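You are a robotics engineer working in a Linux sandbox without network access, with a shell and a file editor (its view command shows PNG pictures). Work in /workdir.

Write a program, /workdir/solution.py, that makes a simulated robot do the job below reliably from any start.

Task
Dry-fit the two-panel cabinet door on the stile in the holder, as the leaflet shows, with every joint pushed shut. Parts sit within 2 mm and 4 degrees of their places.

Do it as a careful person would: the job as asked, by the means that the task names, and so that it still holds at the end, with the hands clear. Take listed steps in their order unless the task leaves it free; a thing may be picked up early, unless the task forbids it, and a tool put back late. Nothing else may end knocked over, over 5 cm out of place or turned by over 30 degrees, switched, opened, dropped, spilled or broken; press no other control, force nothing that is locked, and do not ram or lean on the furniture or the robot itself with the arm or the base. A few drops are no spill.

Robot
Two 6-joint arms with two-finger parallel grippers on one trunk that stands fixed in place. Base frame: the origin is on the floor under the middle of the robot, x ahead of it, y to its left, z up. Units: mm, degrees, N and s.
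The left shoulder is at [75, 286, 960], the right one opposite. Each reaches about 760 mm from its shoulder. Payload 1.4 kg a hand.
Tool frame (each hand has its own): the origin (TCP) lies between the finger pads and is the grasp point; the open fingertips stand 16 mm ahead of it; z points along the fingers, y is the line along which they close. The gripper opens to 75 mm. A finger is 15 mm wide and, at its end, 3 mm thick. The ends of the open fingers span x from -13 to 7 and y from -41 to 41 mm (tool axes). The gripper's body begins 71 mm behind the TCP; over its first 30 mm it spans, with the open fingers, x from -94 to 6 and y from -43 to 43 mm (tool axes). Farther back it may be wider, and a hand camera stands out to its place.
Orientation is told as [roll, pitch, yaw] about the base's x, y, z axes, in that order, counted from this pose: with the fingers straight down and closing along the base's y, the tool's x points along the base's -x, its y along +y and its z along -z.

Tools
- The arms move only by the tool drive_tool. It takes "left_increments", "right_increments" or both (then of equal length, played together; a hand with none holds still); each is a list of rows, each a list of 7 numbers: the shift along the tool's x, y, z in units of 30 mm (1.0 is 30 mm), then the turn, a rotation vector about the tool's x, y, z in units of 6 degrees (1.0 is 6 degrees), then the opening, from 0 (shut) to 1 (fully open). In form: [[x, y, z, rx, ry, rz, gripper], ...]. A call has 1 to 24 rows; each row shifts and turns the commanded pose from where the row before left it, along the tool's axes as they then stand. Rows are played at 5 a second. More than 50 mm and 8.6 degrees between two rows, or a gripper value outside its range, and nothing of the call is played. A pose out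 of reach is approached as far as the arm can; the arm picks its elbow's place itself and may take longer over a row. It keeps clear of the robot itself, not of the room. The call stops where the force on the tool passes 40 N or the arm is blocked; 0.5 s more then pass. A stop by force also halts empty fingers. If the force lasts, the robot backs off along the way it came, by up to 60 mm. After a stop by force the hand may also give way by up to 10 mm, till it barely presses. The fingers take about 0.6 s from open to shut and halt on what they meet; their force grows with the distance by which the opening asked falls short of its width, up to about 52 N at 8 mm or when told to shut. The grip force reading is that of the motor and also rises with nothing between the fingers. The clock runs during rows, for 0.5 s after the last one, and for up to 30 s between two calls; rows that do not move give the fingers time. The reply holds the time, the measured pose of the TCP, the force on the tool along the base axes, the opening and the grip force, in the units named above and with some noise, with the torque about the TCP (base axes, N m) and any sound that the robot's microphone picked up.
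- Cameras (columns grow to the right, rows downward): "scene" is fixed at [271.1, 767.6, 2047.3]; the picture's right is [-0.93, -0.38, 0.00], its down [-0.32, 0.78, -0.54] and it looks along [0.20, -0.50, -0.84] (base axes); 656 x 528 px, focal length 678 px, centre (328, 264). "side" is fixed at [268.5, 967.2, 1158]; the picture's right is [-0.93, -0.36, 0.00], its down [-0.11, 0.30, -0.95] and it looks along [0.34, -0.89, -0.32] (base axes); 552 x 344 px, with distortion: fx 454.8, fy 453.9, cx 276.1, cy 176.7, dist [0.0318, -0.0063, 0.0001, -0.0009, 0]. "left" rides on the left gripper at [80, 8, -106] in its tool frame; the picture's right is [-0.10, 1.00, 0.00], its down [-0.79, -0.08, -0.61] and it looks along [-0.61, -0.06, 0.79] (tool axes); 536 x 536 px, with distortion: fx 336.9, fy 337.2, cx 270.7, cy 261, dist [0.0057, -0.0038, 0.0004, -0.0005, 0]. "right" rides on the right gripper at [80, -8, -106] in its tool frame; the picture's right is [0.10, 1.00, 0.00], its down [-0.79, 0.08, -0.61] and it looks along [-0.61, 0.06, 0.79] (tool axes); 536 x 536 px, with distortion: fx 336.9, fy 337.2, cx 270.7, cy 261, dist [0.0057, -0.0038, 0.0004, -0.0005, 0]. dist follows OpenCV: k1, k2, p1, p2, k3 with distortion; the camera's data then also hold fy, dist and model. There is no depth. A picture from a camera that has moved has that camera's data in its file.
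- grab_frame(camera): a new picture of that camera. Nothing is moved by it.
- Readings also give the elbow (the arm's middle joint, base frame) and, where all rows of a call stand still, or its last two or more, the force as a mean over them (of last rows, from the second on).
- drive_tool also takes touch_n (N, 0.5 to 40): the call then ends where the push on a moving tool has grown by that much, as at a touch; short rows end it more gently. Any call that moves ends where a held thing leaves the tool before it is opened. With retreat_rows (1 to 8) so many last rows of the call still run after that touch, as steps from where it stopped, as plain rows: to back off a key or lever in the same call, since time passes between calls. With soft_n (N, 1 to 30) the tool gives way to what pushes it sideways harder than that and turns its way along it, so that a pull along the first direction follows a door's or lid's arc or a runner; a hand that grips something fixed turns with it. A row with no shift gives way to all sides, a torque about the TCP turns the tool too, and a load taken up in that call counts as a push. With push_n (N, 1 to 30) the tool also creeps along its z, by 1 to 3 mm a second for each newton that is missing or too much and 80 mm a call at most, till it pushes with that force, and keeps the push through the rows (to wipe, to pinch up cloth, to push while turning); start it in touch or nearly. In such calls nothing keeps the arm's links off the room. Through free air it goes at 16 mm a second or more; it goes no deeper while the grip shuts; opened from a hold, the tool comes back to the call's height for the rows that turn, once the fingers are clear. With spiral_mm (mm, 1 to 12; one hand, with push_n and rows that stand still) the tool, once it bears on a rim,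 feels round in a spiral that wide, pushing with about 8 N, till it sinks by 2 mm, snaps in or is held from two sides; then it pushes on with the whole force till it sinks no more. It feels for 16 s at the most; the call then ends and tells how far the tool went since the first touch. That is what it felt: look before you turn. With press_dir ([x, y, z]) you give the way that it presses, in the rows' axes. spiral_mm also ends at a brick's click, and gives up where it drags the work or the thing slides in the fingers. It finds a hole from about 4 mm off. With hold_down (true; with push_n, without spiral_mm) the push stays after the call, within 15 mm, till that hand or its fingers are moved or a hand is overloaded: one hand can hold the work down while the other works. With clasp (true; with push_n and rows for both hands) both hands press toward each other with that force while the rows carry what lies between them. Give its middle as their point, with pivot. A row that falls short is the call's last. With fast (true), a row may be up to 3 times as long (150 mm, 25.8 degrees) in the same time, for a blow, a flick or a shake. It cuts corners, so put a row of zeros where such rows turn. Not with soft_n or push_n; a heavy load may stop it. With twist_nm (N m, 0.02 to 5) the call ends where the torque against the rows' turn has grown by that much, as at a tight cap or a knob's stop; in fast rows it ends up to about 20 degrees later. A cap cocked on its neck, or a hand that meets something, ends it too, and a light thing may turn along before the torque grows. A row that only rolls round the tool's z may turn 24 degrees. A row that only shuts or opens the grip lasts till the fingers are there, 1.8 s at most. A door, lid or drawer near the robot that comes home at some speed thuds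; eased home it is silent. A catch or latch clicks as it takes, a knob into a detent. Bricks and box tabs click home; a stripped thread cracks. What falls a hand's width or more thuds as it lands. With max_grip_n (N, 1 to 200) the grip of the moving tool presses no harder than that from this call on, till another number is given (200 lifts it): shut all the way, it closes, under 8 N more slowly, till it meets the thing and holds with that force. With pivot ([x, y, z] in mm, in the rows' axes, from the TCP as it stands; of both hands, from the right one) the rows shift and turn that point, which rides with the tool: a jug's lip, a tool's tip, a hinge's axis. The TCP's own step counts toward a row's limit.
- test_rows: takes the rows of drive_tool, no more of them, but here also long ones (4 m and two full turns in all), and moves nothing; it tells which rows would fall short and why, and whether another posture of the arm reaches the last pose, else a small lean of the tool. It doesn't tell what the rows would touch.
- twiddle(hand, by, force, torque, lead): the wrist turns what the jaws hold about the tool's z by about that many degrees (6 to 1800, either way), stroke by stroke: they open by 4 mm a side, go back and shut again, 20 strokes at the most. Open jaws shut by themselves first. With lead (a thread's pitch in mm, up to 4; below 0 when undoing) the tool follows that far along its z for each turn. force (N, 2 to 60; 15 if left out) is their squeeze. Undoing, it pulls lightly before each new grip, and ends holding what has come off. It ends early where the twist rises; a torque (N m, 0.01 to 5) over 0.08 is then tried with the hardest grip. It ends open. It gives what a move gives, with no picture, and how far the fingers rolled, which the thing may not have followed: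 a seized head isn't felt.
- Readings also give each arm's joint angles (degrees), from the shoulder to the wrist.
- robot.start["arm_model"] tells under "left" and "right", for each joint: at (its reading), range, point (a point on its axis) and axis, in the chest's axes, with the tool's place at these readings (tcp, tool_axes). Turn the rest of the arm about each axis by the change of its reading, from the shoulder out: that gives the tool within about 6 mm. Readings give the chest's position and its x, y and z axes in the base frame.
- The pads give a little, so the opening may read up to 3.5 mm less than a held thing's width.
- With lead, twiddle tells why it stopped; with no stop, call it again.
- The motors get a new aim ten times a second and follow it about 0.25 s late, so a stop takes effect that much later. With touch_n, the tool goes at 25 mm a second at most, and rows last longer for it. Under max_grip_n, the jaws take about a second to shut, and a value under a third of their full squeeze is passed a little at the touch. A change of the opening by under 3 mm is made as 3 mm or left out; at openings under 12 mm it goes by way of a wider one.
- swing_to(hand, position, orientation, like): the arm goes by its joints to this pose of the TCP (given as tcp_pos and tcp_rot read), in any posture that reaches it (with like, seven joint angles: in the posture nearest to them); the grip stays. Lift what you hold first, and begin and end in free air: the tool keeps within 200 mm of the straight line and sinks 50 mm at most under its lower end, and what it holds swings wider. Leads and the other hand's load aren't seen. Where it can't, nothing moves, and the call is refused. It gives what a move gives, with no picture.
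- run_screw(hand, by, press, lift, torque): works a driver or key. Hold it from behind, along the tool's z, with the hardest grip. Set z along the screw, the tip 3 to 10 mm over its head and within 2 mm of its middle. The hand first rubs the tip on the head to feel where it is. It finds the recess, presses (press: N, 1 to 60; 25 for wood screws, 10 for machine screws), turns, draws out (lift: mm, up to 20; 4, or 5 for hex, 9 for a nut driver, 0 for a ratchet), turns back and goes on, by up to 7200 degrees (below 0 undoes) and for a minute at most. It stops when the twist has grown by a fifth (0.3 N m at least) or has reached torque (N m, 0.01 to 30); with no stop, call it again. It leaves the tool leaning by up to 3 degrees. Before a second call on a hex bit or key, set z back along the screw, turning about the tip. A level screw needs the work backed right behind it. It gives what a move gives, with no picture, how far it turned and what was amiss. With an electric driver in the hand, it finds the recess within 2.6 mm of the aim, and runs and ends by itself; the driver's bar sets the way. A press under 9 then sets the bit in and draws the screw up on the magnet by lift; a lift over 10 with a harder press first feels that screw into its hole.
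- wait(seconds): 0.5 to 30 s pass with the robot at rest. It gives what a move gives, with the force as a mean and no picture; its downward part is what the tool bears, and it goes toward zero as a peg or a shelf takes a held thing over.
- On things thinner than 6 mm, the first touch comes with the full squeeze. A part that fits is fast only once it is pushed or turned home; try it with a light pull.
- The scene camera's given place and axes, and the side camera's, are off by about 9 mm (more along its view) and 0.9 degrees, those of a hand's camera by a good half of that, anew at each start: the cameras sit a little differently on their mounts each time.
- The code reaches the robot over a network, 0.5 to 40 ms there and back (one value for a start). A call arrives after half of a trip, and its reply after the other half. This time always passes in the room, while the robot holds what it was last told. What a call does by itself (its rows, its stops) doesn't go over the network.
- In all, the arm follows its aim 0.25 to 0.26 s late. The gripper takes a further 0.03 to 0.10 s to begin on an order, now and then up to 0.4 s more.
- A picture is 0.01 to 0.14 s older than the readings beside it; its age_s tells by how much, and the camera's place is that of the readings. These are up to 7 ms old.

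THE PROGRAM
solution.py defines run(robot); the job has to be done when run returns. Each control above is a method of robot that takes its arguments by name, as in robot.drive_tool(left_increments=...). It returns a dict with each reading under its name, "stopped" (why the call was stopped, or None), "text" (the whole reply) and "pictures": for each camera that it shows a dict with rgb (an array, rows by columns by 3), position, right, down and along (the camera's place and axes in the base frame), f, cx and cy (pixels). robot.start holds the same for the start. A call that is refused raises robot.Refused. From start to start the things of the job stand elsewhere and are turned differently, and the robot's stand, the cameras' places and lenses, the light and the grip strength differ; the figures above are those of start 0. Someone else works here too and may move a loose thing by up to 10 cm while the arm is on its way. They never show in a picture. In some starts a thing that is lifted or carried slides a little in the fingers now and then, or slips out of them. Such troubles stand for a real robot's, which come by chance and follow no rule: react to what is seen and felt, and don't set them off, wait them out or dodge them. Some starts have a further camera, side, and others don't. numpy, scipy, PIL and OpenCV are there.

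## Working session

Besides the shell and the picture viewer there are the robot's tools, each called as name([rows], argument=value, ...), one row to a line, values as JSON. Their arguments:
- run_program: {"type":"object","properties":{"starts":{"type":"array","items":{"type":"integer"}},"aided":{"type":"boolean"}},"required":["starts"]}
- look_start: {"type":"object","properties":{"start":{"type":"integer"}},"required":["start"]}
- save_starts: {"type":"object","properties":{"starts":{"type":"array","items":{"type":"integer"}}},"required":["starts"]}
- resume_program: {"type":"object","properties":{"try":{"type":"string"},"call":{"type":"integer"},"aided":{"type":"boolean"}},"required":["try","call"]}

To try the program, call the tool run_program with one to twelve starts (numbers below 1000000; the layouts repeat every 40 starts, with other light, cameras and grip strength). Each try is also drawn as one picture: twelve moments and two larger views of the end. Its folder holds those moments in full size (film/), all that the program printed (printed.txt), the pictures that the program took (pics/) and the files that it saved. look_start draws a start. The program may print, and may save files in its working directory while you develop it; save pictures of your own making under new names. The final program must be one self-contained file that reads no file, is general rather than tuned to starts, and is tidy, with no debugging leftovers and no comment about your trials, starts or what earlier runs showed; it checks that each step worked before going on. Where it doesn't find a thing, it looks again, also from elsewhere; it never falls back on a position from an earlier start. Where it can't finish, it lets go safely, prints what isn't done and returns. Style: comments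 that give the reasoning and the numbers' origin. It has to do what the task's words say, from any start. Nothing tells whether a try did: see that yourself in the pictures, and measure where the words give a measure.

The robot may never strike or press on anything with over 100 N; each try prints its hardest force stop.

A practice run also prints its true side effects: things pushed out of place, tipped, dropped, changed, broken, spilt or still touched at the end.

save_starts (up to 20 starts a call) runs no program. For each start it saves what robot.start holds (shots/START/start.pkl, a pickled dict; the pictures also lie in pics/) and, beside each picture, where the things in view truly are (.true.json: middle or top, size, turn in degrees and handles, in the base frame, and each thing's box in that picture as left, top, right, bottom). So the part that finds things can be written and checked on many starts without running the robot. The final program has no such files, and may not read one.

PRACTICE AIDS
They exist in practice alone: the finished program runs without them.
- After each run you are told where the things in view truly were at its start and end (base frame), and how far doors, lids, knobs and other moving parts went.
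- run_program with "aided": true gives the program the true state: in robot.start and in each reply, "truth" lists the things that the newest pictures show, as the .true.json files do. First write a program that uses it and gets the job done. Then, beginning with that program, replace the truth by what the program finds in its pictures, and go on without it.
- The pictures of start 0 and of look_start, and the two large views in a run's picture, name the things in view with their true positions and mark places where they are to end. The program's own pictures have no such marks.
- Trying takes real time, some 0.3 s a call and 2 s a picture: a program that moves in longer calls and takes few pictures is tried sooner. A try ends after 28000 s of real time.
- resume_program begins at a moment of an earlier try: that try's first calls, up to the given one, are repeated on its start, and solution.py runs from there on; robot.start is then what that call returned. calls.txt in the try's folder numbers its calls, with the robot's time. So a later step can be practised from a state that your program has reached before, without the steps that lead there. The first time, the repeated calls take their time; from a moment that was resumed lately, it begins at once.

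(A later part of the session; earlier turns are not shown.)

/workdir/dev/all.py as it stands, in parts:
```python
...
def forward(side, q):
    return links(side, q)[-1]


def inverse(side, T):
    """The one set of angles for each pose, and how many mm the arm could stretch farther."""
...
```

View /workdir/dev/m.png

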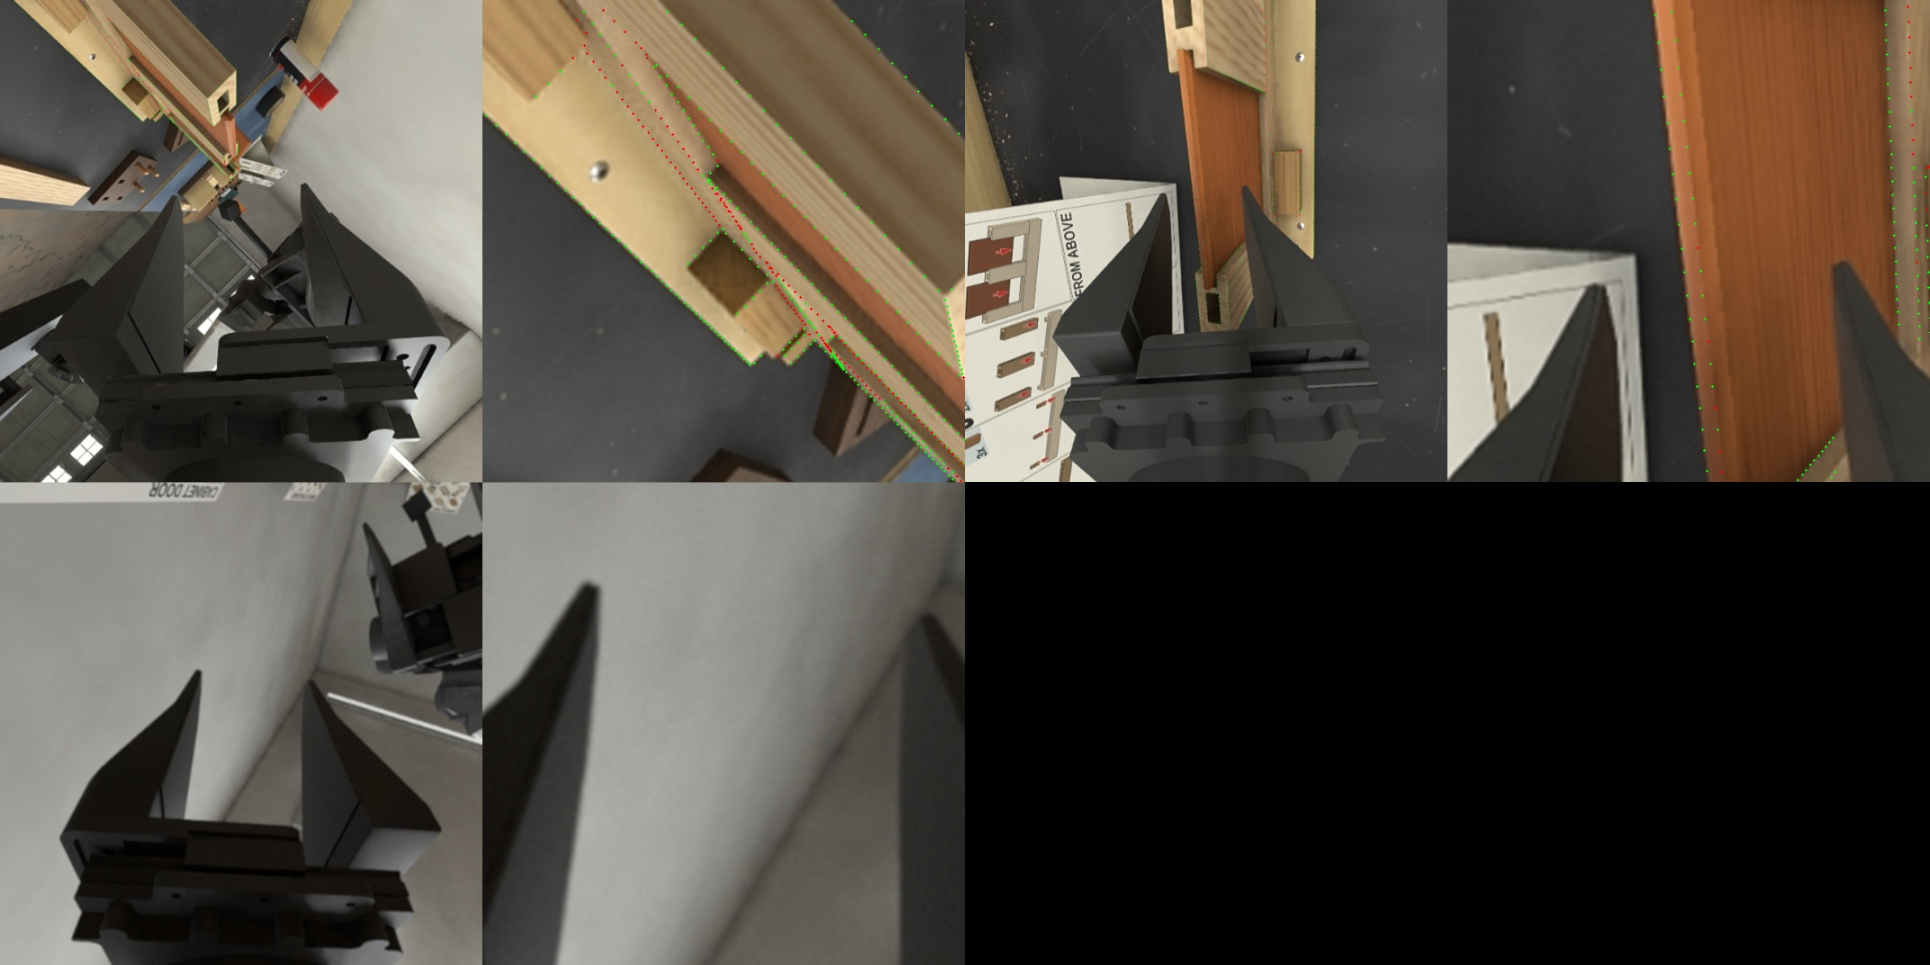

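```bash
cd /workdir && cat src/e_arm.py; ./trc 166 | awk -F'[][]' '$2>=606 && $2<=627' | cut -c1-200; awk -F'[][]' '$2>=606 && $2<=624' runs/049_start166/lag.txt | cut -c1-250 | head -30
```

```text
# ---------------------------------------------------------------------------
# One arm: where it truly is, and how to make its soft joints go where they should
# ---------------------------------------------------------------------------

# The joints act like springs to their aims (N m a degree) and trail them by their friction
# (degrees); both follow from the torques and lags that the readings show.
STIFFNESS = np.array([80, 80, 80, 10, 10, 10]) * DEG
FRICTION = np.array([0.15, 0.42, 0.12, 0.1, 0.15, 0.15])
# Weights that the motors do not allow for may hang at these points: the link, then x, y and z.
BURDENS = np.array([(1, 0, 0, 200), (2, -60, 0, 200), (3, 0, 0, 74), (6, 0, 0, 0), (6, -90, 0, -100),
                    (6, 50, 40, -100), (6, 50, -40, -100)])
# How far the readings may be off: six joint zeros, the shoulder's pose, the tool's pose.
DOUBT = np.array([1.5, 1.5, 1.5, 4, 2, 2, 25, 22, 10, 1, 1, 1.2, 1.5, 1.5, 1.5, 0.6, 0.6, 0.6])
WOBBLE = np.array([1.0, 1.0, 1.0, 0.25, 0.25, 0.25])     # what that model leaves unexplained
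LONGEST_LEAD = 215.0                    # with its aim 240 mm ahead, the arm counts as blocked


class Setback(Exception):
    """A step went wrong in a way that a fresh look and another attempt may mend."""


class NoWay(Setback):
    """A move could not be planned; nothing has moved."""


class Arm:
    def __init__(self, robot, name):
        self.robot, self.name, self.side = robot, name, 1 if name == "left" else -1
        self.mount, self.mounted = camera_mount(self.side), False      # whether that was measured
        self.error, self.doubt, self.sightings = np.zeros(18), np.diag(DOUBT), []
        self.local = np.eye(4)          # what the newest picture adds to the model
        # Why the joints lag: the burdens (N), each joint's friction and the rest (degrees).
        self.causes = np.concatenate([np.zeros(7), FRICTION, np.zeros(6)])
        self.cause_doubt = np.diag(np.concatenate([np.full(7, 1.5), FRICTION / 2, np.full(6, 0.15)]) ** 2)
        self.opening, self.squeeze = OPEN, 200
        self.held = self.grasp = None   # the part in the jaws, and the tool's pose in its frame
        self.gripped = 0.0              # the part's width between the jaws
        self.failures = 0               # setbacks with the present grasp
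        self.adrift = True              # whether the robot may aim elsewhere than `aim`
        self.other = self.parked = None     # the other arm, and the posture in which this one waits
        self.read(robot.start)
        self.aim = self.q

    def read(self, reply):
        def get(key):
            return np.array(reply[f"{self.name}_{key}"], float)

        roll, pitch, yaw = get("tcp_rot")
        joints = np.delete(get("joint angles"), 2)
        # The pose is told more finely than the angles, but is ambiguous near a stretched arm.
        fine, _ = inverse(self.side, pose(rz(yaw) @ ry(pitch) @ rx(roll) @ DOWN, get("tcp_pos")))
        self.q = fine if np.abs(fine - joints).max() < 0.5 else joints
        self.width, self.force = float(get("grip_width")), get("wrist_force")
        self.carry()

    def slipped(self):
        return self.held and self.width < self.gripped - 4.5

    def carry(self):
        if self.held:
            self.held.T = self.tool() @ inv(self.grasp)

    # -- where the arm is

    def model(self, q, error):
        return (exp6(error[..., 6:12]) @ forward(self.side, q + error[..., :6])
                @ exp6(error[..., 12:]))

    def tool(self, q=None):
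        return self.local @ self.model(self.q if q is None else q, self.error)

    def solve(self, T):
        """The readings at which the tool is truly at T, and the leeway (mm) left to the limits."""
        T = inv(self.local @ exp6(self.error[6:12])) @ T @ inv(exp6(self.error[12:]))
        q, stretch = inverse(self.side, T)
        q = q - self.error[:6]
        return q, np.minimum(stretch, 2 * np.minimum(q - LOW, HIGH - q).min(-1))

    def balls(self, q=None, opening=None):
        q = self.q if q is None else q
        base = self.local @ exp6(self.error[6:12])
        frames = links(self.side, q + self.error[:6])
        rest = np.stack([apply(base @ frames[int(n)], p) for n, *p, _ in LINK_BALLS], -2)
        hand = hand_centres(self.tool(q), self.width if opening is None else opening)
        return np.concatenate([hand, rest], -2)

    def laden(self, q, opening):
        """The balls of the arm and of what it holds, and their radii."""
        if not self.held:
            return self.balls(q, opening), ARM_RADII
        kind = self.held.kind
        return (np.vstack([self.balls(q, opening), apply(self.tool(q) @ inv(self.grasp), kind.balls)]),
                np.concatenate([ARM_RADII, kind.radii]))

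    def screen(self):
        return Body("hand", hand_shape(round(self.width)), self.tool())

    def link_screens(self):
        frames = [exp6(self.error[6:12]) @ frame for frame in links(self.side, self.q + self.error[:6])]
        return [Body("link", shape, frames[number]) for number, shape in LINK_SCREENS]

    def camera_doubt(self):
        """The spread of the camera's pose, in its own frame."""
        camera = self.model(self.q, self.error) @ self.mount
        moved = self.model(self.q, self.error + 0.01 * self.doubt.T) @ self.mount
        spread = log6(inv(camera) @ moved).T / 0.01
        return np.linalg.cholesky(spread @ spread.T + np.diag(WOBBLE ** 2))

    def learn(self, camera, covariance):
        """Refits the model to all sightings of the camera's true pose, this one included."""
        weight = np.linalg.inv(np.linalg.cholesky(covariance + np.diag(WOBBLE ** 2)))
        self.sightings = self.sightings[:8] + self.sightings[8:][-50:] + [(self.q, camera, weight)]
        q, seen, weights = map(np.array, zip(*self.sightings))

        def misses(error):
            off = log6(inv(self.model(q, error[..., None, :]) @ self.mount) @ seen)
            return (weights @ off[..., None])[..., 0]

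        for _ in range(3):
            miss = misses(self.error)
            J = ((misses(self.error + np.diag(0.01 * DOUBT)) - miss) / 0.01).reshape(18, -1).T
            trust = np.repeat(1 / (1 + (miss ** 2).sum(1) / 30), 6)[:, None]
            H = J.T @ (trust * J) + np.eye(18)
            step = np.linalg.solve(H, (trust * J).T @ miss.ravel() + self.error / DOUBT)
            self.error = self.error - DOUBT * step
        self.doubt = DOUBT[:, None] * np.linalg.cholesky(np.linalg.inv(H))

    def fix(self, camera):
        self.local = camera @ inv(self.model(self.q, self.error) @ self.mount)

    # -- moving

    def play(self, aims, **options):
        """Sends the joints' aims as rows. After a stop the robot aims at where it stands."""
        aims = np.vstack([self.aim, aims])
        poses = forward(self.side, aims)
        steps = log6(inv(poses[:-1]) @ poses[1:])
        pieces = np.maximum(norm(steps[:, :3]) / 48, norm(steps[:, 3:]) / 8.2).astype(int) + 1
        aims = np.vstack([np.linspace(a, b, n + 1)[1:] for a, b, n in zip(aims, aims[1:], pieces)])
        poses = forward(self.side, np.vstack([self.aim, aims[:24]]))
        steps = log6(inv(poses[:-1]) @ poses[1:]) / (30, 30, 30, 6, 6, 6)
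        rows = np.column_stack([steps, np.full(len(steps), self.opening / OPEN)])
        try:
            reply = self.robot.drive_tool(**{f"{self.name}_increments": rows.tolist()}, **options)
        except self.robot.Refused as refusal:
            raise Setback(f"the {self.name} arm refused to move: {refusal}") from None
        self.aim = aims[:24][-1]
        self.read(reply)
        self.other.read(reply)
        if reply["stopped"]:
            self.aim, self.adrift = self.q, False
            raise Setback(f"the {self.name} arm was stopped: {reply['stopped']}")
        if short := re.search(r"out of reach\D*row (\d+)", reply["text"]):     # the call ended there
            self.aim, self.adrift = aims[int(short[1]) - 1], True
            if norm(self.aim - aims[-1]) > 3:
                raise Setback(f"the {self.name} arm fell short")
        elif len(aims) > 24:
            self.play(aims[24:], **options)

    def anchor(self):
        """Rows only tell steps, so the robot is told in full the pose that it is to aim at."""
        aim = np.clip(self.aim_for(self.q), LOWEST, HIGHEST)
        T = forward(self.side, aim)
        with warnings.catch_warnings():
            warnings.simplefilter("ignore")
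            angles = Rotation.from_matrix(T[:3, :3] @ DOWN).as_euler("xyz", degrees=True)
        with contextlib.suppress(self.robot.Refused):
            reply = self.robot.swing_to(hand=self.name, position=T[:3, 3].tolist(),
                                        orientation=angles.tolist())
            self.aim, self.adrift = aim, False
            self.read(reply)

    def glide(self, aims, speed=30.0, rest=1):
        """Through the given aims at up to `speed` mm a row, starting and ending gently."""
        aims = np.vstack([self.aim, np.clip(aims, LOWEST, HIGHEST)])
        fine = np.vstack([np.linspace(a, b, 8, endpoint=False) for a, b in zip(aims, aims[1:])]
                         + [aims[-1]])
        poses = forward(self.side, fine)
        steps = log6(inv(poses[:-1]) @ poses[1:])
        length = np.maximum(norm(steps[:, :3]), 5 * norm(steps[:, 3:])) / speed
        way = np.concatenate([[0], np.cumsum(length + 1e-9)])
        count = int(np.ceil(way[-1] + min(2.0, way[-1])))
        pace = np.minimum(np.minimum(np.arange(count), np.arange(count)[::-1]) + 1, 3)
        marks = np.cumsum(pace) / pace.sum() * way[-1]
        rows = np.column_stack([np.interp(marks, way, column) for column in fine.T])
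        self.play(np.vstack([rows] + [rows[-1]] * rest))

    def lead(self, q, force, point=PINCH):
        """How far the aims must be ahead of the joints to exert a force at a point of the tool."""
        q = q + self.error[:6]
        return torques(self.side, q, apply(forward(self.side, q), point), force) / STIFFNESS

    def lags(self, q, travel):
        """What each cause adds to the joints' lag, when they have just travelled to q."""
        frames = np.array(links(self.side, q))[BURDENS[:, 0]]
        points = apply(frames, BURDENS[:, None, 1:])[:, 0]
        sags = torques(self.side, q, points, Z) * (np.arange(6) <= BURDENS[:, :1]) / STIFFNESS
        return np.hstack([sags.T, np.diag(np.tanh(travel / 0.15)), np.eye(6)])

    def aim_for(self, q, travel=np.zeros(6)):
        """The aims at which the joints come to rest at q, in free air."""
        load = self.lead(q, Z * self.held.kind.weight, inv(self.grasp)[:3, 3]) if self.held else 0
        return q + self.lags(q, travel) @ self.causes + load

    def learn_lag(self, q, travel):
        """A Kalman step on what the joints have fallen short of q; wild misses count little."""
        H, miss = self.lags(q, travel), q - self.q
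        P = self.cause_doubt + np.diag([0] * 13 + [0.03 ** 2] * 6)
        # The robot's own solution for the joints is a millimetre or so off, more than that when
        # it is put in degrees of a stretched arm.
        slack = inverse(self.side, pose(EYE, 1.5 * EYE) @ forward(self.side, q))[0] - q
        S = H @ P @ H.T + np.diag((0.7 * FRICTION) ** 2) + slack.T @ slack
        gain = P @ H.T @ np.linalg.inv(S) / (1 + miss @ np.linalg.solve(S, miss) / 40)
        self.causes, self.cause_doubt = self.causes + gain @ miss, P - gain @ H @ P

    def give(self, q):
        """How many mm the aim has to go down for each newton of a push, in a stack of postures."""
        ahead = self.tool(q[..., None, :] + np.eye(6))[..., 2, 3] - self.tool(q)[..., None, 2, 3]
        return (ahead ** 2 / DEG / 1000 / STIFFNESS).sum(-1)

    def through(self, path, speed=30.0, free=False, force=0 * Z, point=PINCH):
        """Takes the joints through a path of readings, bearing with a force on what they meet.

        If the path ends in `free` air, it teaches how the joints lag.
        """
        if free and self.adrift:
            self.anchor()
        travels = np.diff([self.q, *path], axis=0)
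        self.glide([self.aim_for(q, travel) + self.lead(q, force, point)
                    for q, travel in zip(path, travels)], speed)
        if free and (self.adrift or norm((self.tool(path[-1]) - self.tool())[:3, 3]) > 14):
            say('ADRIFT', self.name, log6(inv(self.tool(path[-1])) @ self.tool()))
            self.anchor()
            self.glide([self.aim_for(path[-1])])
        elif free:
            log_lag(self, path[-1], travels[-1])
            self.learn_lag(path[-1], travels[-1])

    def straight(self, T, all_the_way=True):
        """The readings along a straight line from here to T, or as far as the arm reaches."""
        start = self.tool()
        way = log6(inv(start) @ T)
        count = int(max(norm(way[:3]) / 12, norm(way[3:]) / 4)) + 1
        path, leeway = self.solve(start @ exp6(np.linspace(0, way, count + 1)[1:]))
        reached = np.logical_and.accumulate(leeway > -3)
        if not reached[-1 if all_the_way else 0]:
            raise NoWay(f"the {self.name} arm does not reach")
        return list(path[reached])

    def move(self, T, speed=12.0, **options):
        self.through(self.straight(T), speed, **options)

    def retreat(self, T):
        self.through(self.straight(T, False), 12)

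    def settle(self, T, within=1.2, tries=4, points=(PINCH,), free=True):
        """Moves to T and nudges until some points of the tool are there: the joints stick and slip."""
        self.move(T, 12 if free else 3, free=free)
        goal, _ = self.solve(T)  # dev
        for attempt in range(tries):
            miss = norm((apply(self.tool(), points) - apply(T, points)) * (1, 1, 0.5)).max()
            if miss < within:
                break
            if miss > 6: say('FAR', attempt, self.name, log6(inv(T) @ self.tool()), goal - self.q, self.force)
            if miss > 8 and attempt > 1:
                raise Setback(f"something holds the {self.name} arm back")
            nudge = exp6(0.8 * log6(inv(self.tool()) @ T))
            before = self.q  # dev
            self.glide([inverse(self.side, forward(self.side, self.aim) @ nudge)[0]])
            log_lag(self, goal, self.q - before, 'nudge')

    def shove(self, travel, force, point=PINCH, aside=0 * Z, sway=1.0):
        """Pushes down through a point of the tool, on something that may give by `travel`.

        The push swings round the vertical, as the joints' friction would else cant the part;
        `sway` scales that swing across the door.
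        """
        q, _ = self.solve(shift(z=-np.linspace(0, travel, 24)) @ self.tool())
        give = self.give(q[-1])
        force = min(force, LONGEST_LEAD / give)
        ramp = int(force * give / 40) + 1
        down = np.interp(range(24), (-1, ramp, 22 - ramp, 22), (0, force, force, 2))
        swing = np.interp(range(24), (ramp - 1, 20 - ramp, 22 - ramp), (0, 1, 0))[:, None]
        circle = rz(65 * np.arange(24))[..., 0] * (sway, 1, 0)
        forces = swing * (min(force / 3, 2 + force / 12) * circle + aside) - np.outer(down, Z)
        with contextlib.suppress(Setback):
            self.play(np.clip(q + self.aim_for(q[-1]) - q[-1] + self.lead(q[-1], forces, point),
                              LOWEST, HIGHEST))
        self.adrift |= force * give > 100       # the robot does not follow aims so far ahead exactly
        self.relax(-Z, point)

    def relax(self, force=0 * Z, point=PINCH):
        self.glide([self.aim_for(self.q) + self.lead(self.q, force, point)])

    def jaws(self, opening, squeeze=200):
        self.opening, options = float(np.clip(opening, 0, OPEN)), {}
        if squeeze != self.squeeze:
            self.squeeze = options["max_grip_n"] = squeeze
        self.play([self.aim] * 3, **options)
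[606] look L145 ['left', 'right'] True sup 0.74/425 | panel 0.65/26 [0. 0. -0.2 0.1 -0.2 0.] | stile 0.71/346 [-0.1 0. -0. -0. -0. -0.] | rail 0.94/99 [-0. 0.1 0. 0. 0. -1.3] | rail 0.74/78 [-0. -0. 0
[606] seated left panel [0.2 0.2 2. 0.2 -0.2 4.7] [-0. -0.]
[606] joggle left 1.1 [-4.4 0. 72.2 177.3 -0. 31.3] {'lean': 20, 'slant': 0, 'spare': 30.0, 'cost': 0.6400000000000001}
[611] look L146 ['left'] True sup 0.78/405 | panel 0.83/58 [0.1 -0.1 0.6 0. 1.1 -0.] | stile 0.75/289 [-0.1 -0. 0.1 -0.1 0. -0.] | rail 0.93/83 [-0.3 0. 0. -0.1 0. -1.1] | rail 0.67/59 [0.1 0. 0. -0.1
[618] look L147 ['left'] True sup 0.76/395 | panel 0.80/54 [0. 0. 0.2 0.1 0.1 0.] | stile 0.72/270 [-0.1 0. 0. -0.2 -0. -0.] | rail 0.92/67 [-0.1 -0. 0. -0.1 0. -1.6] | rail 0.64/66 [0. 0. 0. -0.1 0. 
[621] pinched 10.2
[622] raised [1.6 9.7 -2.1 -1.8 0.6 -0.6] [([636.0, 173.0, 861.0], -90.0, 9), ([699.0, -277.0, 818.0], -122.0, 0), ([677.0, -260.0, 753.0], -122.0, 0)]
[623] drive_tool ['stopped in row 3 (left hand): the force on the tool passed its limit at 40 N (the readings are from after the stop); the commanded pose is now the measured one']
[623] PRINT setback: the left arm was stopped: stopped in row 3 (left hand): the force on the tool passed its limit at 40 N (the readings are from after the stop); the commanded pose is now the measur
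[623] SETBACK the left arm was stopped: stopped in row 3 (left hand): the force on the tool passed its limit at 40 N (the readings are from after the stop); the commanded pose is now the measured one
[626] drive_tool ['heard: thud']
[627] ADRIFT left [5.1 -2. 17.2 3.3 0. -0.8]
```

```bash
cd /workdir && sed -n 605,627p runs/049_start166/calls.txt | cut -c1-300; head -3 runs/049_start166/lag.txt; cat dev/hook.py
```

```text
605 1050.4 s grab_frame
606 1050.4 s grab_frame
607 1052.7 s drive_tool
608 1055.5 s drive_tool
609 1060.8 s drive_tool
610 1063.4 s drive_tool
611 1063.4 s grab_frame
612 1064.5 s drive_tool
613 1065.8 s drive_tool
614 1066.9 s drive_tool
615 1067.9 s drive_tool
616 1068.8 s drive_tool
617 1069.7 s drive_tool
618 1069.7 s grab_frame
619 1071.6 s drive_tool
620 1072.5 s drive_tool
621 1075.2 s drive_tool
622 1077.1 s drive_tool
623 1078.2 s drive_tool
624 1079.1 s drive_tool
625 1080.0 s drive_tool
626 1085.4 s drive_tool
627 1087.0 s drive_tool
["left", 3, "move", [-85.0, -0.0, 88.0, 80.0, 90.0, -0.0], [-111.038, -7.568, -2.802, -1.498, 0.269, -26.139], [-85.15, -0.42, 87.88, 79.9, 90.142, -0.15], [-84.886, -0.516, 88.132, 79.884, 90.125, 0.112], [0.0, 0.0, 0.0, 0.0, 0.0, 0.0]]
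["right", 4, "move", [-85.0, -0.0, 88.0, 80.0, 90.0, -0.0], [-55.917, -5.237, -10.465, 3.782, -0.757, 29.185], [-85.15, -0.42, 87.88, 80.1, 89.85, 0.15], [-84.69, -0.295, 88.466, 79.729, 90.102, 0.01], [0.0, 0.0, 0.0, 0.0, 0.0, 0.0]]
["left", 7, "move", [-6.35, -23.169, 124.455, 1.204, 74.017, -3.49], [78.536, -22.653, 36.324, -78.68, -16.107, -3.602], [-6.205, -23.329, 124.838, 1.817, 73.861, -3.579], [-6.393, -23.327, 124.622, 2.247, 73.803, -3.474], [0.0, 0.0, 0.0, 0.0, 0.0, 0.0]]
"""development logging: overlays of every look, trace of every call"""
from sim import *
import core
LOG=open('trace.txt','w'); N=[0,0]
def say(*a): print(f'[{N[1]}]',*a,file=LOG,flush=True)
core.say=say
_look=Cell.look
def look(self,arms,freedoms=(),reach=12,views=None,least=SOFT,widths=(1,)):
    t=time.time(); before={b:b.T for b in self.bodies}
    fit=_look(self,arms,freedoms,reach,views,least,widths); N[0]+=1; freedoms=fit.freedoms[:len(freedoms)]
    ims=[]; at=0
    for v in fit.views:
        im=cv2.resize(v.rgb[:,:,::-1],None,fx=3,fy=3,interpolation=cv2.INTER_CUBIC); c=[]
        for e in fit.edges:
            if e.view is not v: continue
            for u,m,w in zip(e.uv,fit.matched[at:],e.weight): cv2.circle(im,(int((u[0]+.5)*3),int((u[1]+.5)*3)),1,(0,255,0) if m>.45*w else (0,0,255),-1)
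            at+=len(e.uv)
            if freedoms and e.body is freedoms[0].members[0] and len(e.uv): c=e.uv
        ims.append(cv2.resize(im,None,fx=1/3,fy=1/3,interpolation=cv2.INTER_AREA))
        x,y=np.clip((np.mean(c,0) if len(c) else v.centre)*3-268,0,np.array(im.shape[1::-1])-536).astype(int); ims.append(im[y:y+536,x:x+536])
    mosaic(ims,2,f'L{N[0]:03d}.jpg')
    say(f'look L{N[0]:03d}',[a.name for a in arms],fit.found,'sup %.2f/%d'%fit.support(),*['| %s %.2f/%d'%(f.members[0].name,*fit.support(f.members))+' '+str(f.spread@f.x) for f in freedoms],'cam %.1f/%.1f'%tuple(np.max([norm((f.spread@f.x).reshape(2,3)) for f in fit.freedoms[len(freedoms):]],0)),'%.1fs'%(time.time()-t))
    return fit
Cell.look=look
class Spy:
    def __init__(s,robot): s.r=robot; s.start=robot.start; s.Refused=robot.Refused; s.truth=None; s.last={}; s.seen={}
    def __getattr__(s,n):
        def f(**k):
            r=getattr(s.r,n)(**k); N[1]+=1
            if n=='grab_frame' and k['camera'] in ('scene','side'):
                if k['camera'] not in s.last: pickle.dump(r['pictures'][k['camera']],open(k['camera']+'.pkl','wb'))
                s.last.update(r['pictures'])
            if r.get('truth'):
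                s.truth=r['truth']
                for t in s.truth:
                    if t['name'] in ('tenon block','panel stand'):
                        p=np.r_[t['centre'],t['yaw']]; o=s.seen.setdefault(t['name'],p)
                        if norm(p-o)>2.5: say('MOVED',t['name'],p-o); s.seen[t['name']]=p
            extra=[l for l in r['text'].split('\n') if l and not l.startswith(('clock','left_','right_','chest','left joints','right joints','stops so far'))] if n!='grab_frame' else ''
            if extra: say(n,extra)
            return r
        return f
def true(cell,name):
    return [(t['centre'],t['yaw'],t['tilt']) for t in cell.robot.truth or [] if name in t['name']]
def show(views,bodies,scene):
    N[0]+=1; mosaic([draw(v,bodies,scene,2,col=(0,0,255)) for v in views],1,f'L{N[0]:03d}.jpg'); say(f'show L{N[0]:03d}')
core.show=show
_survey=core.survey
def survey(cell):
    try: _survey(cell)
    finally:
        if cell.robot.last.get('scene') and cell.scene is not None:
            v=View(cell.robot.last['scene']); v.T=cell.scene; show([v],cell.bodies,cell.bodies)
core.survey=survey
_drive=core.drive_home
def drive_home(cell,seat):
    r=_drive(cell,seat)
    say('true',r,[t for t in true(cell,seat.part.name) if norm(np.array(t[0])-seat.T[:3,3])<45])
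    return r
core.drive_home=drive_home
_complete=core.complete
def complete(cell,seat):
    dump(cell,f'state{N[1]:04d}.pkl'); _complete(cell,seat)
core.complete=complete
_regain=core.regain
def regain(cell):
    dump(cell,f'setback{N[1]:04d}.pkl'); _regain(cell)
core.regain=regain
core.true=true
def resume(robot,path,prepare=None,only=99):
    import traceback
    robot=Spy(robot); cell=undump(path,robot)
    for a in cell.arms: a.read(robot.start); a.anchor()
    try:
        todo=cell.open_seats()[:only]
        if prepare: prepare(cell)
        for seat in todo: persist(cell,functools.partial(complete,cell,seat))
        if only==99: persist(cell,functools.partial(finish,cell))
    except Exception: say(traceback.format_exc()[-1500:]); print('EXC')
    print('calls',N[1])
def go(robot):
    import traceback
    core.print=lambda *a: (say('PRINT',*a), print(*a) if 'setback' not in a[0] else 0)
    t=time.time()
    try: core.run(Spy(robot))
    except Exception: say(traceback.format_exc()[-1500:]); print('EXC')
    print('calls',N[1],'%.0fs'%(time.time()-t))
LAG=open('lag.txt','w')
def log_lag(arm,q,travel): print(arm.name,N[1],'miss',np.round(q-arm.q,2).tolist(),'lag',np.round(arm.aim-arm.q,2).tolist(),'mm %.1f'%norm((arm.tool(q)-arm.tool())[:3,3]),file=LAG,flush=True)
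core.log_lag=log_lag
def log_lag(arm,q,travel,kind='move'):
    load=arm.lead(q, Z * arm.held.kind.weight, inv(arm.grasp)[:3, 3]) if arm.held else np.zeros(6)
    print(json.dumps([arm.name,N[1],kind]+[np.round(v,3).tolist() for v in (q,travel,arm.aim,arm.q,load)]),file=LAG,flush=True)
core.log_lag=log_lag
def stand_test(robot):
    import traceback, types
    robot=Spy(robot); cell=Cell(robot)
    core.print=lambda *a: say('PRINT',*a)
    def one():
        for count in range(4):
            if not (cell.left.held or cell.right.held):
                survey(cell)
                part=min([b for b in cell.bodies if b.shape is PANEL and b.carrier],key=lambda p:min(pick_cost(cell,p),9)+p.T[0,3]/200)
                say('pick cost',pick_cost(cell,part),true(cell,'stand'))
                if pick_cost(cell,part)>.3+.2*count:
                    dump(cell,f'state{N[1]:04d}.pkl'); bring_round(cell,part.carrier); continue
                o=min([(*pick_options(cell,a,part),a) for a in cell.arms],key=lambda o:o[0].min()); i=o[0].argmin()
                take(cell,types.SimpleNamespace(arm=o[2],grasp=part.kind.grasps[i],approach=IN_LINE[0]),part)
            return put_down(cell,cell.left if cell.left.held else cell.right)
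    try:
        for arm in cell.arms: arm.anchor()
        persist(cell,functools.partial(find_holder,cell),3); cell.missing+=kit()
        for k in range(2): say('===== panel',k); persist(cell,one,3)
        say('===== back'); dump(cell,f'state{N[1]:04d}.pkl'); persist(cell,functools.partial(put_back,cell),3)
        say('end',true(cell,'stand'))
    except Exception: say(traceback.format_exc()[-1500:]); print('EXC')
    print('calls',N[1])
class Enough(Exception): pass
LIMIT=[99,0]
def regain(cell):
    dump(cell,f'setback{N[1]:04d}.pkl'); LIMIT[1]+=1
    if LIMIT[1]>=LIMIT[0]: raise Enough()
    _regain(cell)
core.regain=regain
def first(robot,n=1):
    import traceback
    core.print=lambda *a: say('PRINT',*a)
    robot=Spy(robot); cell=Cell(robot)
    try:
        for arm in cell.arms: arm.anchor()
        persist(cell,functools.partial(take_stock,cell),4)
        for seat in cell.seats[:n]: persist(cell,functools.partial(complete,cell,seat))
    except Exception: say(traceback.format_exc()[-1500:]); print('EXC')
    print('calls',N[1])
```

```bash
cd /workdir && python3 - <<'E'
import json,numpy as np,sys
sys.path.insert(0,'dev'); import os; os.chdir('dev')
from sim import *
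np.set_printoptions(precision=1,suppress=True,linewidth=200)
for l in open('../runs/049_start166/lag.txt'):
    a=json.loads(l)
    if 606<=a[1]<=627:
        q,tr,aim,got,load=map(np.array,a[3:]); s=1 if a[0]=='left' else -1
        print(a[:3],'q',q,'aim-q',aim-q,'got-q',got-q,'pos',forward(s,q)[:3,3],'miss',(forward(s,got)-forward(s,q))[:3,3],'stretch',inverse(s,forward(s,q))[1].round(1), inverse(s,forward(s,aim))[1].round(1))
E
cat src/i_skills.py
```

```text
['right', 608, 'move'] q [ 29.8  39.3  76.5  -2.3  61.  -55. ] aim-q [ 0.1 -0.2 -0.   0.4  0.1 -0.4] got-q [ 0.3 -0.3  0.6  0.2  0.3 -0.3] pos [591.5  61.5 994.1] miss [-3.2  1.1 -1.6] stretch 73.4 73.4
['left', 610, 'move'] q [-0.8 55.3 34.6 65.7 65.8 90.8] aim-q [ 0.1  0.3 -0.1  0.1  0.1  0.2] got-q [-0.   0.1  0.4 -0.4  0.   0.1] pos [629.7 199.6 982.4] miss [ 0.5  0.1 -3. ] stretch 6.5 6.4
['left', 613, 'move'] q [ 0.7 58.6 31.4 65.2 67.3 91.8] aim-q [ 0.1  0.3 -0.  -0.1  0.1  0.1] got-q [ 0.  -0.2  1.  -0.7 -0.1  0. ] pos [638.6 188.7 966.9] miss [ 0.1 -0.3 -2.7] stretch 4.1 4.1
['left', 614, 'nudge'] q [ 0.7 58.6 31.4 65.2 67.3 91.8] aim-q [ 0.1  0.3 -0.6  0.4  0.2  0.1] got-q [-0.1  0.5 -1.6  0.5  0.2  0. ] pos [638.6 188.7 966.9] miss [2.2 1.4 2.9] stretch 4.1 3.7
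['left', 615, 'nudge'] q [ 0.7 58.6 31.4 65.2 67.3 91.8] aim-q [ 0.2  0.1  0.4  0.1 -0.   0.1] got-q [ 0.1  0.2  1.4 -0.6  0.1  0. ] pos [638.6 188.7 966.9] miss [-1.3 -0.4 -9.2] stretch 4.1 4.3
['left', 616, 'nudge'] q [ 0.7 58.6 31.4 65.2 67.3 91.8] aim-q [ 0.1 -0.4 -0.1  0.2 -0.1  0.1] got-q [ 0.1 -0.8  0.9 -0.3  0.1  0.1] pos [638.6 188.7 966.9] miss [-1.  -0.6  3.3] stretch 4.1 4.0
['left', 617, 'nudge'] q [ 0.7 58.6 31.4 65.2 67.3 91.8] aim-q [ 0.   0.4 -1.1  0.6 -0.2 -0. ] got-q [ 0.  -0.3  0.5 -0.2  0.1  0. ] pos [638.6 188.7 966.9] miss [-0.3 -0.3  0.1] stretch 4.1 3.3
['left', 619, 'move'] q [ 1.5 61.1 30.7 63.  67.7 92.6] aim-q [ 0.1  0.3 -0.1 -0.1  0.1  0.1] got-q [ 0.1 -0.   1.  -0.8 -0.2  0.1] pos [646.8 181.4 949.4] miss [-0.2 -2.  -3.9] stretch 3.7 3.6
['left', 620, 'nudge'] q [ 1.5 61.1 30.7 63.  67.7 92.6] aim-q [-0.   0.1 -0.6  0.4  0.3  0. ] got-q [ 0.1  0.2 -0.4  0.2  0.1 -0.1] pos [646.8 181.4 949.4] miss [ 0.  -0.6  0.2] stretch 3.7 3.3


# ---------------------------------------------------------------------------
# Taking a part, and passing it from hand to hand
# ---------------------------------------------------------------------------

PINCHING = 6                            # a grip (N) that lifts a part but lets it follow its guides


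def clamp(arm, part, width):
    """Shuts the jaws and, if they close on the part, notes how it must now lie between them."""
    before = part.T
    arm.jaws(0)
    if not -4.5 < arm.width - width < 2.5:
        raise Setback(f"the jaws did not close on the {part.name}")
    arm.other.held, part.carrier, part.examined, part.jammed = None, None, False, 0
    arm.held, arm.grasp, arm.gripped, arm.failures = part, squared(inv(before) @ arm.tool()), width, 0


def glance(cell, arm):
    """The hand's own camera mostly tells well enough how a part lies in its jaws."""
    fit = cell.look([arm], [cell.in_jaws(arm)], 20)
    arm.held.examined = fit.support([arm.held])[0] > GOOD


def check_grip(cell, arm):
    """The other hand looks at a held part from the side, as it may have slid far in the jaws."""
    part, results = arm.held, []
    with contextlib.suppress(NoWay):
        gap = cell.gaps(arm, arm.q)
        arm.move(shift(-25 * (8 < gap < 40), 0, 40 * (gap < 40)) @ arm.tool())
    with contextlib.suppress(NoWay):
        cell.watch(arm.other, apply(part.T, part.shape.vertices), across=arm.tool()[:3, ::2].T,
                   ranges=(260, 340, 420))
    views, grasp = [cell.view(hand) for hand in cell.arms], arm.grasp
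    for x, z, angle in zip(*grid(*[(0, -30, 30)] * 3)):
        arm.grasp = tipped(grasp, grasp[:3, 1], angle) @ shift(x, 0, z)
        if (np.abs(apply(arm.grasp, PINCH)) < part.shape.half + 10).all():
            fit = Fit(views, [part], cell.bodies, [cell.in_jaws(arm, 12, 12)]
                      + [in_space(view, 1.5, 0.4) for view in views], 45)
            wrong = part.kind.lopsided and groove_contrast(cell, views, part) < -0.06
            results.append((fit.evidence([part]), inv(part.T @ TWIST if wrong else part.T) @ arm.tool()))
            good = fit.support()[0] > GOOD + 0.1
            fit.place(0 * fit.x)
            if good:
                break
    arm.grasp = max(results, key=lambda result: result[0], default=(0, grasp))[1]
    say('check grip', np.array([e for e, _ in results]), log6(inv(grasp) @ arm.grasp))
    part.examined = cell.look(cell.arms, [cell.in_jaws(arm)], 12, views).found
    if not part.examined:
        arm.grasp = grasp
        arm.carry()


def close_in(cell, arm, goal, approach, freedoms, least=0.38):
    """Brings the fingers to a goal in two stages, each after a look; trays show only faintly."""
    for stop, mm, reach in ((approach - 21, 8, 30), (0, 2, 10)):
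        cell.locate([arm], freedoms(mm), reach, least)
        off = log6(inv(goal()) @ arm.tool())[:3]
        if norm(off[:2]) > 3:
            arm.move(goal() @ shift(z=off[2]))
        arm.settle(goal() @ shift(z=-stop))


def reach_for(cell, arm, part, grasp, approach):
    """Brings the open jaws round a loose part."""
    def goal():
        return approach.pose(arm, part.T, grasp)

    cell.park(arm.other)
    arm.jaws(approach.opening(grasp.width))
    cell.travel(arm, goal() @ shift(z=-grasp.approach))
    cell.group(part)[0].examined = False        # until the close look has borne it out
    close_in(cell, arm, goal, grasp.approach, lambda mm: cell.loose(part, mm))
    cell.group(part)[0].examined = True


def take(cell, plan, part):
    arm, grasp = plan.arm, plan.grasp
    reach_for(cell, arm, part, grasp, plan.approach)
    lift = shift(z=max(part.kind.lift, part.jammed))
    lifted = lift @ plan.approach.pose(arm, part.T, grasp)
    if part.jammed and part.shape is PANEL:     # gripped hard, it would bind and lift the rails
        arm.jaws(0, PINCHING)
        arm.move(lifted, speed=5)
        part.T = lift @ part.T
    clamp(arm, part, grasp.width)
    say('clamped', arm.width, log6(inv(grasp.T) @ arm.grasp))
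    arm.move(lifted)
    glance(cell, arm)
    say('lifted', part.examined, part.T[:3, 3], part.T[:3, 0], part.T[:3, 2], [t for t in true(cell, part.name) if norm(t[0] - part.T[:3, 3]) < 60])


def hand_over(cell, plan, part):
    giver, taker, taken = plan.arm, plan.arm.other, plan.taken
    if ball_gap(giver.balls(giver.solve(plan.meeting @ giver.grasp)[0]), ARM_RADII,
                taker.balls(), ARM_RADII) < 60:
        cell.park(taker)
    cell.travel(giver, plan.meeting @ giver.grasp)
    taker.jaws(min(taken.width + 16, OPEN))
    cell.travel(taker, part.T @ taken.T @ shift(z=-taken.approach))
    close_in(cell, taker, lambda: part.T @ taken.T, taken.approach,
             lambda mm: [in_space(part, mm, mm / 2)], 0.56)
    clamp(taker, part, taken.width)
    draw_back(giver, part)
    glance(cell, taker)


def put_down(cell, arm):
    """Lays the held part on a free spot of the bench, as flat as the grasp allows."""
    part, count = arm.held, 3000
    R = (rz(cell.rng.uniform(0, 360, count)) @ rx(15 * cell.rng.integers(24, size=count))
         @ ry(90 * cell.rng.integers(4, size=count)))
    places = cell.holder.T[:3, 3] + cell.rng.uniform((-190, -500, 0), (100, 500, 0), (count, 3))
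    places[:, 2] = TABLE + np.abs(R[:, 2]) @ part.shape.half
    T = pose(R, places)
    q, leeway = arm.solve(np.array([T, shift(z=30) @ T]) @ arm.grasp)
    i = np.flatnonzero(leeway.min(0) > 5)
    room = body_gap(apply(T[i], part.kind.balls), part.kind.radii, cell.obstacles(part), bench=False)
    gap = body_gap(arm.balls(q[0, i], arm.width + 14), ARM_RADII, cell.obstacles(part))
    cost = places[i, 2] / 5 - room / 20 + cramp(np.minimum(gap, room - 8), leeway.min(0)[i])
    if not np.isfinite(cost).any():
        raise Setback(f"there is no room to put the {part.name} down")
    goal = T[i[cost.argmin()]] @ arm.grasp
    cell.park(arm.other)
    cell.travel(arm, shift(z=30) @ goal)
    arm.move(shift(z=-2) @ goal, speed=4)
    arm.held, part.examined = None, False
    arm.relax()
    draw_back(arm, part)


def draw_back(arm, part):
    arm.jaws(arm.width + 15)
    arm.retreat(arm.tool() @ shift(z=-part.kind.way_out(arm.grasp) - 3))


def tows(cell, part):
    """Ways to drag a stile by its end: the cost, the arm, its grasp and approach, and the new place."""
    start, things, kind = part.T, cell.obstacles(part), part.kind
    x, y, angle = cell.rng.normal(0, (70, 110, 35), (6000, 3)).T
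    places = shift(x, y) @ about(start[:3, 3], rz(angle)) @ start
    places = places[(body_gap(apply(places, kind.balls), kind.radii, things, bench=False) > 15)
                    & (np.abs(places[:, :2, 3] - cell.centre) < (190, 520)).all(1)][:1500]
    downward = kind.grasps.T[(start @ kind.grasps.T)[:, 2, 2] < -0.45]
    for arm in cell.arms:
        costs, approaches = pick_options(cell, arm, part, 10, STILE_ENDS)
        lacking = np.maximum(30 - arm.solve(places[:, None] @ downward)[1].max(1), 0)
        for i in cheapest(costs, 5):
            grasp = STILE_ENDS[i]
            first, lasts = approaches[i].pose(arm, start, grasp), LEANING[0].pose(arm, places, grasp)
            ways = log6(inv(first) @ lasts)
            paths = shift(z=10) @ first @ exp6(np.linspace(0, ways, 7))
            room = body_gap(apply(paths @ inv(grasp.T), kind.balls), kind.radii, things, bench=False)
            free = (room.min(0) >= np.minimum(room[0] - 2, 8)) & (arm.solve(paths)[1].min(0) > 1)
            cost = costs[i] + lacking / 30 + norm(ways * (1, 1, 1, 2, 2, 2)) / 300 + np.maximum(-room[0], 0) / 10
            n = cheapest(np.where(free, cost, np.inf), 40)
            cost = cost[n] + strain(arm, paths[:, n], grasp.width, things)
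            for k in cheapest(cost, 9)[::2]:
                part.T = places[n[k]]
                total, part.T = cost[k] + min(pick_cost(cell, part), 6), start
                yield total, arm, grasp, approaches[i], places[n[k]]


def draw_near(cell, part):
    """Drags a stile whose middle is out of reach to where it is easy to take."""
    if not (options := list(tows(cell, part))):
        raise NoWay("no hand reaches the stile")
    _, arm, grasp, approach, place = min(options, key=lambda option: option[0])
    say('draw near %.1f' % _, arm.name, apply(grasp.T, PINCH), vars(approach), log6(part.T), log6(place))
    reach_for(cell, arm, part, grasp, approach)
    first, last, part.examined = arm.tool(), LEANING[0].pose(arm, place, grasp), False
    arm.jaws(0)
    say('pinched', arm.width)
    try:
        if abs(arm.width - grasp.width) > 8:
            raise Setback("the jaws did not close on the stile")
        arm.move(shift(z=10) @ first, speed=4)
        arm.move(shift(z=10) @ last, speed=8)
        arm.move(last, speed=4)
        part.T = place
        say('towed', log6(inv(last) @ arm.tool()), true(cell, part.name))
    finally:
        arm.relax()
        arm.jaws(arm.width + 20)
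    arm.retreat(arm.tool() @ shift(z=-grasp.approach))


# ---------------------------------------------------------------------------
# Sliding the stand round where no hand gets in line with its panels, and back again
# ---------------------------------------------------------------------------

GRIP_RADIUS = 75.0      # of the stand's friction on the bench: 50 if spread evenly, 90 at the corners
IN_PLACE = 0.85         # of the 50 mm and 30 degrees that the stand may end out of place
# Grips on a panel's upright edges, deep enough to hold when they come at a slant.
HANDLES = np.array([flip @ T for flip in HALF_TURNS[:2] for T, _, _ in
                    grips(1, [(42, 0, z) for z in (0, 30, 58)], fan(-X, 1, (-6, -20, -35)), 3)])


class Stroke:
    """A push with the shut fingertips along `way` at a spot on the stand's side, in the stand's frame.

    The stand turns about a fixed pivot through the poses `path`, and the hand turns with it.
    """

    TIPS = np.array([0, 0, 14.0])

    def __init__(self, spot, way, length):
        self.spot, self.way, self.length, lever = spot, way, length, np.cross(spot, way)[2]
        pivot, angle = np.cross(Z, way) * GRIP_RADIUS ** 2 / lever, length * lever / (GRIP_RADIUS ** 2 + lever ** 2)
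        self.path = about(pivot, rz(np.linspace(0, angle / DEG, 5)))

    def short_of(self, hand):
        return shift(*-22 * self.way) @ hand

    def choose_hand(self, cell, stand):
        """The cost of this push, with the arm and the hand's pose that are best for it."""
        group = cell.group(stand)
        others, places = cell.obstacles(*group), stand.T @ self.path
        heading, dip, roll = grid(np.arctan2(self.way[1], self.way[0]) / DEG + np.arange(-45, 46, 15),
                                  (25, 35, 45, 60, 75), range(-90, 91, 45))
        R = rz(heading) @ ry(dip - 90) @ DOWN @ rz(roll)
        hands = pose(R, self.spot - R @ self.TIPS)
        start = stand.T @ self.short_of(hands)
        pushing = np.array([*(places[::2, None] @ hands), places[-1] @ hands @ shift(z=-40)])
        costs = [strain(arm, np.array([start @ shift(z=-40), start]), 0, others + group)
                 + strain(arm, pushing, 0, others) for arm in cell.arms]
        arm, hand = np.unravel_index(np.argmin(costs), np.shape(costs))
        return np.min(costs) if slides_freely(places, others) else np.inf, cell.arms[arm], hands[hand]

    def play(self, cell, stand, arm, hand):
        cell.park(arm.other)
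        cell.shut(arm)
        cell.travel(arm, stand.T @ self.short_of(hand) @ shift(z=-40))
        stand.examined = False
        close_in(cell, arm, lambda: stand.T @ self.short_of(hand), 40, lambda mm: cell.loose(stand, mm))
        places = stand.T @ self.path
        # It takes about 1 N to slide the empty stand.
        arm.through(list(arm.solve(places @ hand)[0]), 6, point=self.TIPS, force=places[2, :3, :3] @ self.way)
        slide_to(cell, stand, places[-1])
        say('stroke', self.length, log6(stand.T), log6(inv(stand.T @ hand) @ arm.tool()))
        arm.retreat(shift(*-8 * stand.T[:3, :3] @ self.way) @ arm.tool() @ shift(z=-35))


STROKES = [Stroke(STAND.half * (side * EYE[axis] + end * EYE[1 - axis]) + 4 * Z, rz(slant) @ EYE[axis] * -side,
                  length) for axis, side, end, slant, length in itertools.product(
                      (0, 1), (-1, 1), (-0.8, -0.5, -0.2, 0.2, 0.5, 0.8), (-15, 0, 15), (15, 25, 38, 52, 70))]


def displacement(home, T):
    way = log6(inv(home) @ T)
    return np.maximum(norm(way[..., :2]) / 50, np.abs((way[..., 5] + 90) % 180 - 90) / 30)


def stand_room(places, others):
    rim = np.column_stack(grid(np.linspace(-65, 65, 6), np.linspace(-40, 40, 4), [0]))
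    return body_gap(apply(places, rim), np.full(len(rim), 12), others, bench=False)


def slides_freely(places, others):
    room = stand_room(places, others)
    return room.min() >= min(room[0], 6)


def slide_to(cell, stand, T):
    """Notes that the stand has slid to about T; it has to be looked at again."""
    level = pose(rz(np.arctan2(T[1, 0], T[0, 0]) / DEG), (*T[:2, 3], stand.T[2, 3]))
    motion, stand.examined = level @ inv(stand.T), False
    for body in cell.group(stand):
        body.T = motion @ body.T


def plan_drag(cell, stand, home):
    """An arm, a panel and a handle on it, the slant at which that is reached, and the stand's new place."""
    group = cell.group(stand)
    others, slants = cell.obstacles(*group), np.arange(-60, 61, 7.5)
    x, y, angle = cell.rng.normal((-18, 0, 0), (26, 20, 30), (1500, 3)).T
    places = shift(x, y) @ home @ pose(rz(angle))
    places = places[stand_room(places, others) > 8]
    handles = np.array([inv(stand.T) @ upward(panel.T) @ HANDLES for panel in group[1:]])
    held = {arm: strain(arm, places[None, :, None, None] @ handles, 26, others) for arm in cell.arms}
    # A place is good if all panels are easy to take there, and it is near the old one, or else one
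    # push away from the robot brings the stand back.
    pushed = displacement(home, places[:, None] @ np.array([stroke.path[-1] for stroke in STROKES]))
    pushed[places[:, 0, :3] @ np.array([stroke.way for stroke in STROKES]).T < 0.6] = np.inf
    out = displacement(home, places)
    worth = np.minimum(*held.values()).min(2).sum(1) + np.where(
        out < IN_PLACE - 0.05, 0.2 * out, 0.3 + 0.1 * out + np.maximum(pushed.min(1) - 0.5, 0))
    options = []
    for arm in cell.arms:
        first = tipped(stand.T @ handles, Z, slants[:, None, None, None])
        costs = (strain(arm, np.array([first, first @ shift(z=-42)]), 48, cell.obstacles())
                 + (slants[:, None, None] / 90) ** 2 + HANDLES[:, 2, 3] / 600)      # high up, it tips
        for s, p, h in np.argwhere(np.isfinite(costs)):
            way = log6(inv(first[s, p, h]) @ places @ handles[p, h])
            total = costs[s, p, h] + worth + held[arm][:, p, h] / 2 + norm(way * (1, 1, 1, 2, 2, 2)) / 800
            options += [(total[n], arm, p, h, slants[s], first[s, p, h], way[n]) for n in cheapest(total, 6)]
    for cost, arm, p, h, slant, first, way in sorted(options, key=lambda option: option[0])[:300]:
        path = first @ exp6(np.linspace(0, way, 5))
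        swept = np.vstack([tipped(stand.T @ handles[p, h], Z, np.linspace(0, slant, 4)[:, None]), path])
        if slides_freely(swept @ inv(handles[p, h]), others) and np.isfinite(strain(arm, path[:, None], 6, others)):
            say('drag %.2f' % cost, arm.name, p, log6(HANDLES[h]), slant, log6(inv(home) @ path[-1] @ inv(handles[p, h])))
            return arm, group[1 + p], HANDLES[h], slant, path[-1] @ inv(handles[p, h])
    raise NoWay("the stand cannot be slid round")


def bring_round(cell, stand):
    """Pinches a panel's edge at a slant, which turns the stand into line, and drags it by that."""
    arm, panel, handle, slant, place = plan_drag(cell, stand, cell.displaced.setdefault(stand, stand.T))

    def goal():
        return tipped(upward(panel.T) @ handle, Z, slant)

    cell.park(arm.other)
    arm.jaws(48)
    cell.travel(arm, goal() @ shift(z=-42))
    stand.examined = False
    close_in(cell, arm, goal, 42, lambda mm: cell.loose(panel, mm))
    grip = inv(stand.T) @ upward(panel.T) @ handle
    for opening in (30, 22, 14, 0):
        arm.jaws(opening)
        say('pinch', arm.width, arm.force)
    if abs(arm.width - 5) > 3:
        raise Setback("the jaws did not close on the panel")
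    try:
        way = (place @ grip - arm.tool())[:3, 3] * (1, 1, 0)
        arm.move(place @ grip, speed=6, force=way / max(norm(way), 15) * 2)     # 2 N slide it
        arm.relax()
    finally:
        slide_to(cell, stand, arm.tool() @ inv(grip))
    say('dragged', log6(inv(place) @ stand.T), arm.force)
    arm.jaws(26)
    arm.retreat(arm.tool() @ shift(z=-42))


def push_toward(cell, stand, home):
    """Plays the stroke that leaves the stand nearest to its place."""
    best, choice = np.inf, None
    for stroke in STROKES:
        left = displacement(home, stand.T @ stroke.path[-1]) + stroke.length / 300
        if left < min(best, displacement(home, stand.T)):
            cost, arm, hand = stroke.choose_hand(cell, stand)
            if left + cost / 2 < best:
                best, choice = left + cost / 2, (stroke, arm, hand)
    if not choice:
        raise NoWay("no hand reaches where the stand has to be pushed")
    stroke, arm, hand = choice
    say('poke', '%.2f' % best, arm.name, stroke.length, stroke.way, stroke.spot, log6(hand))
    stroke.play(cell, stand, arm, hand)


def put_back(cell):
    for stand, home in cell.displaced.items():
        for _ in range(5):
            survey(cell)
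            if stand not in cell.bodies:
                raise Setback("the stand is not found")
            say('put back', '%.2f' % displacement(home, stand.T), log6(inv(home) @ stand.T))
            if displacement(home, stand.T) < IN_PLACE + 0.04 * cell.setbacks:
                break
            push_toward(cell, stand, home)
        else:
            raise Setback("the stand does not go back to its place")
```

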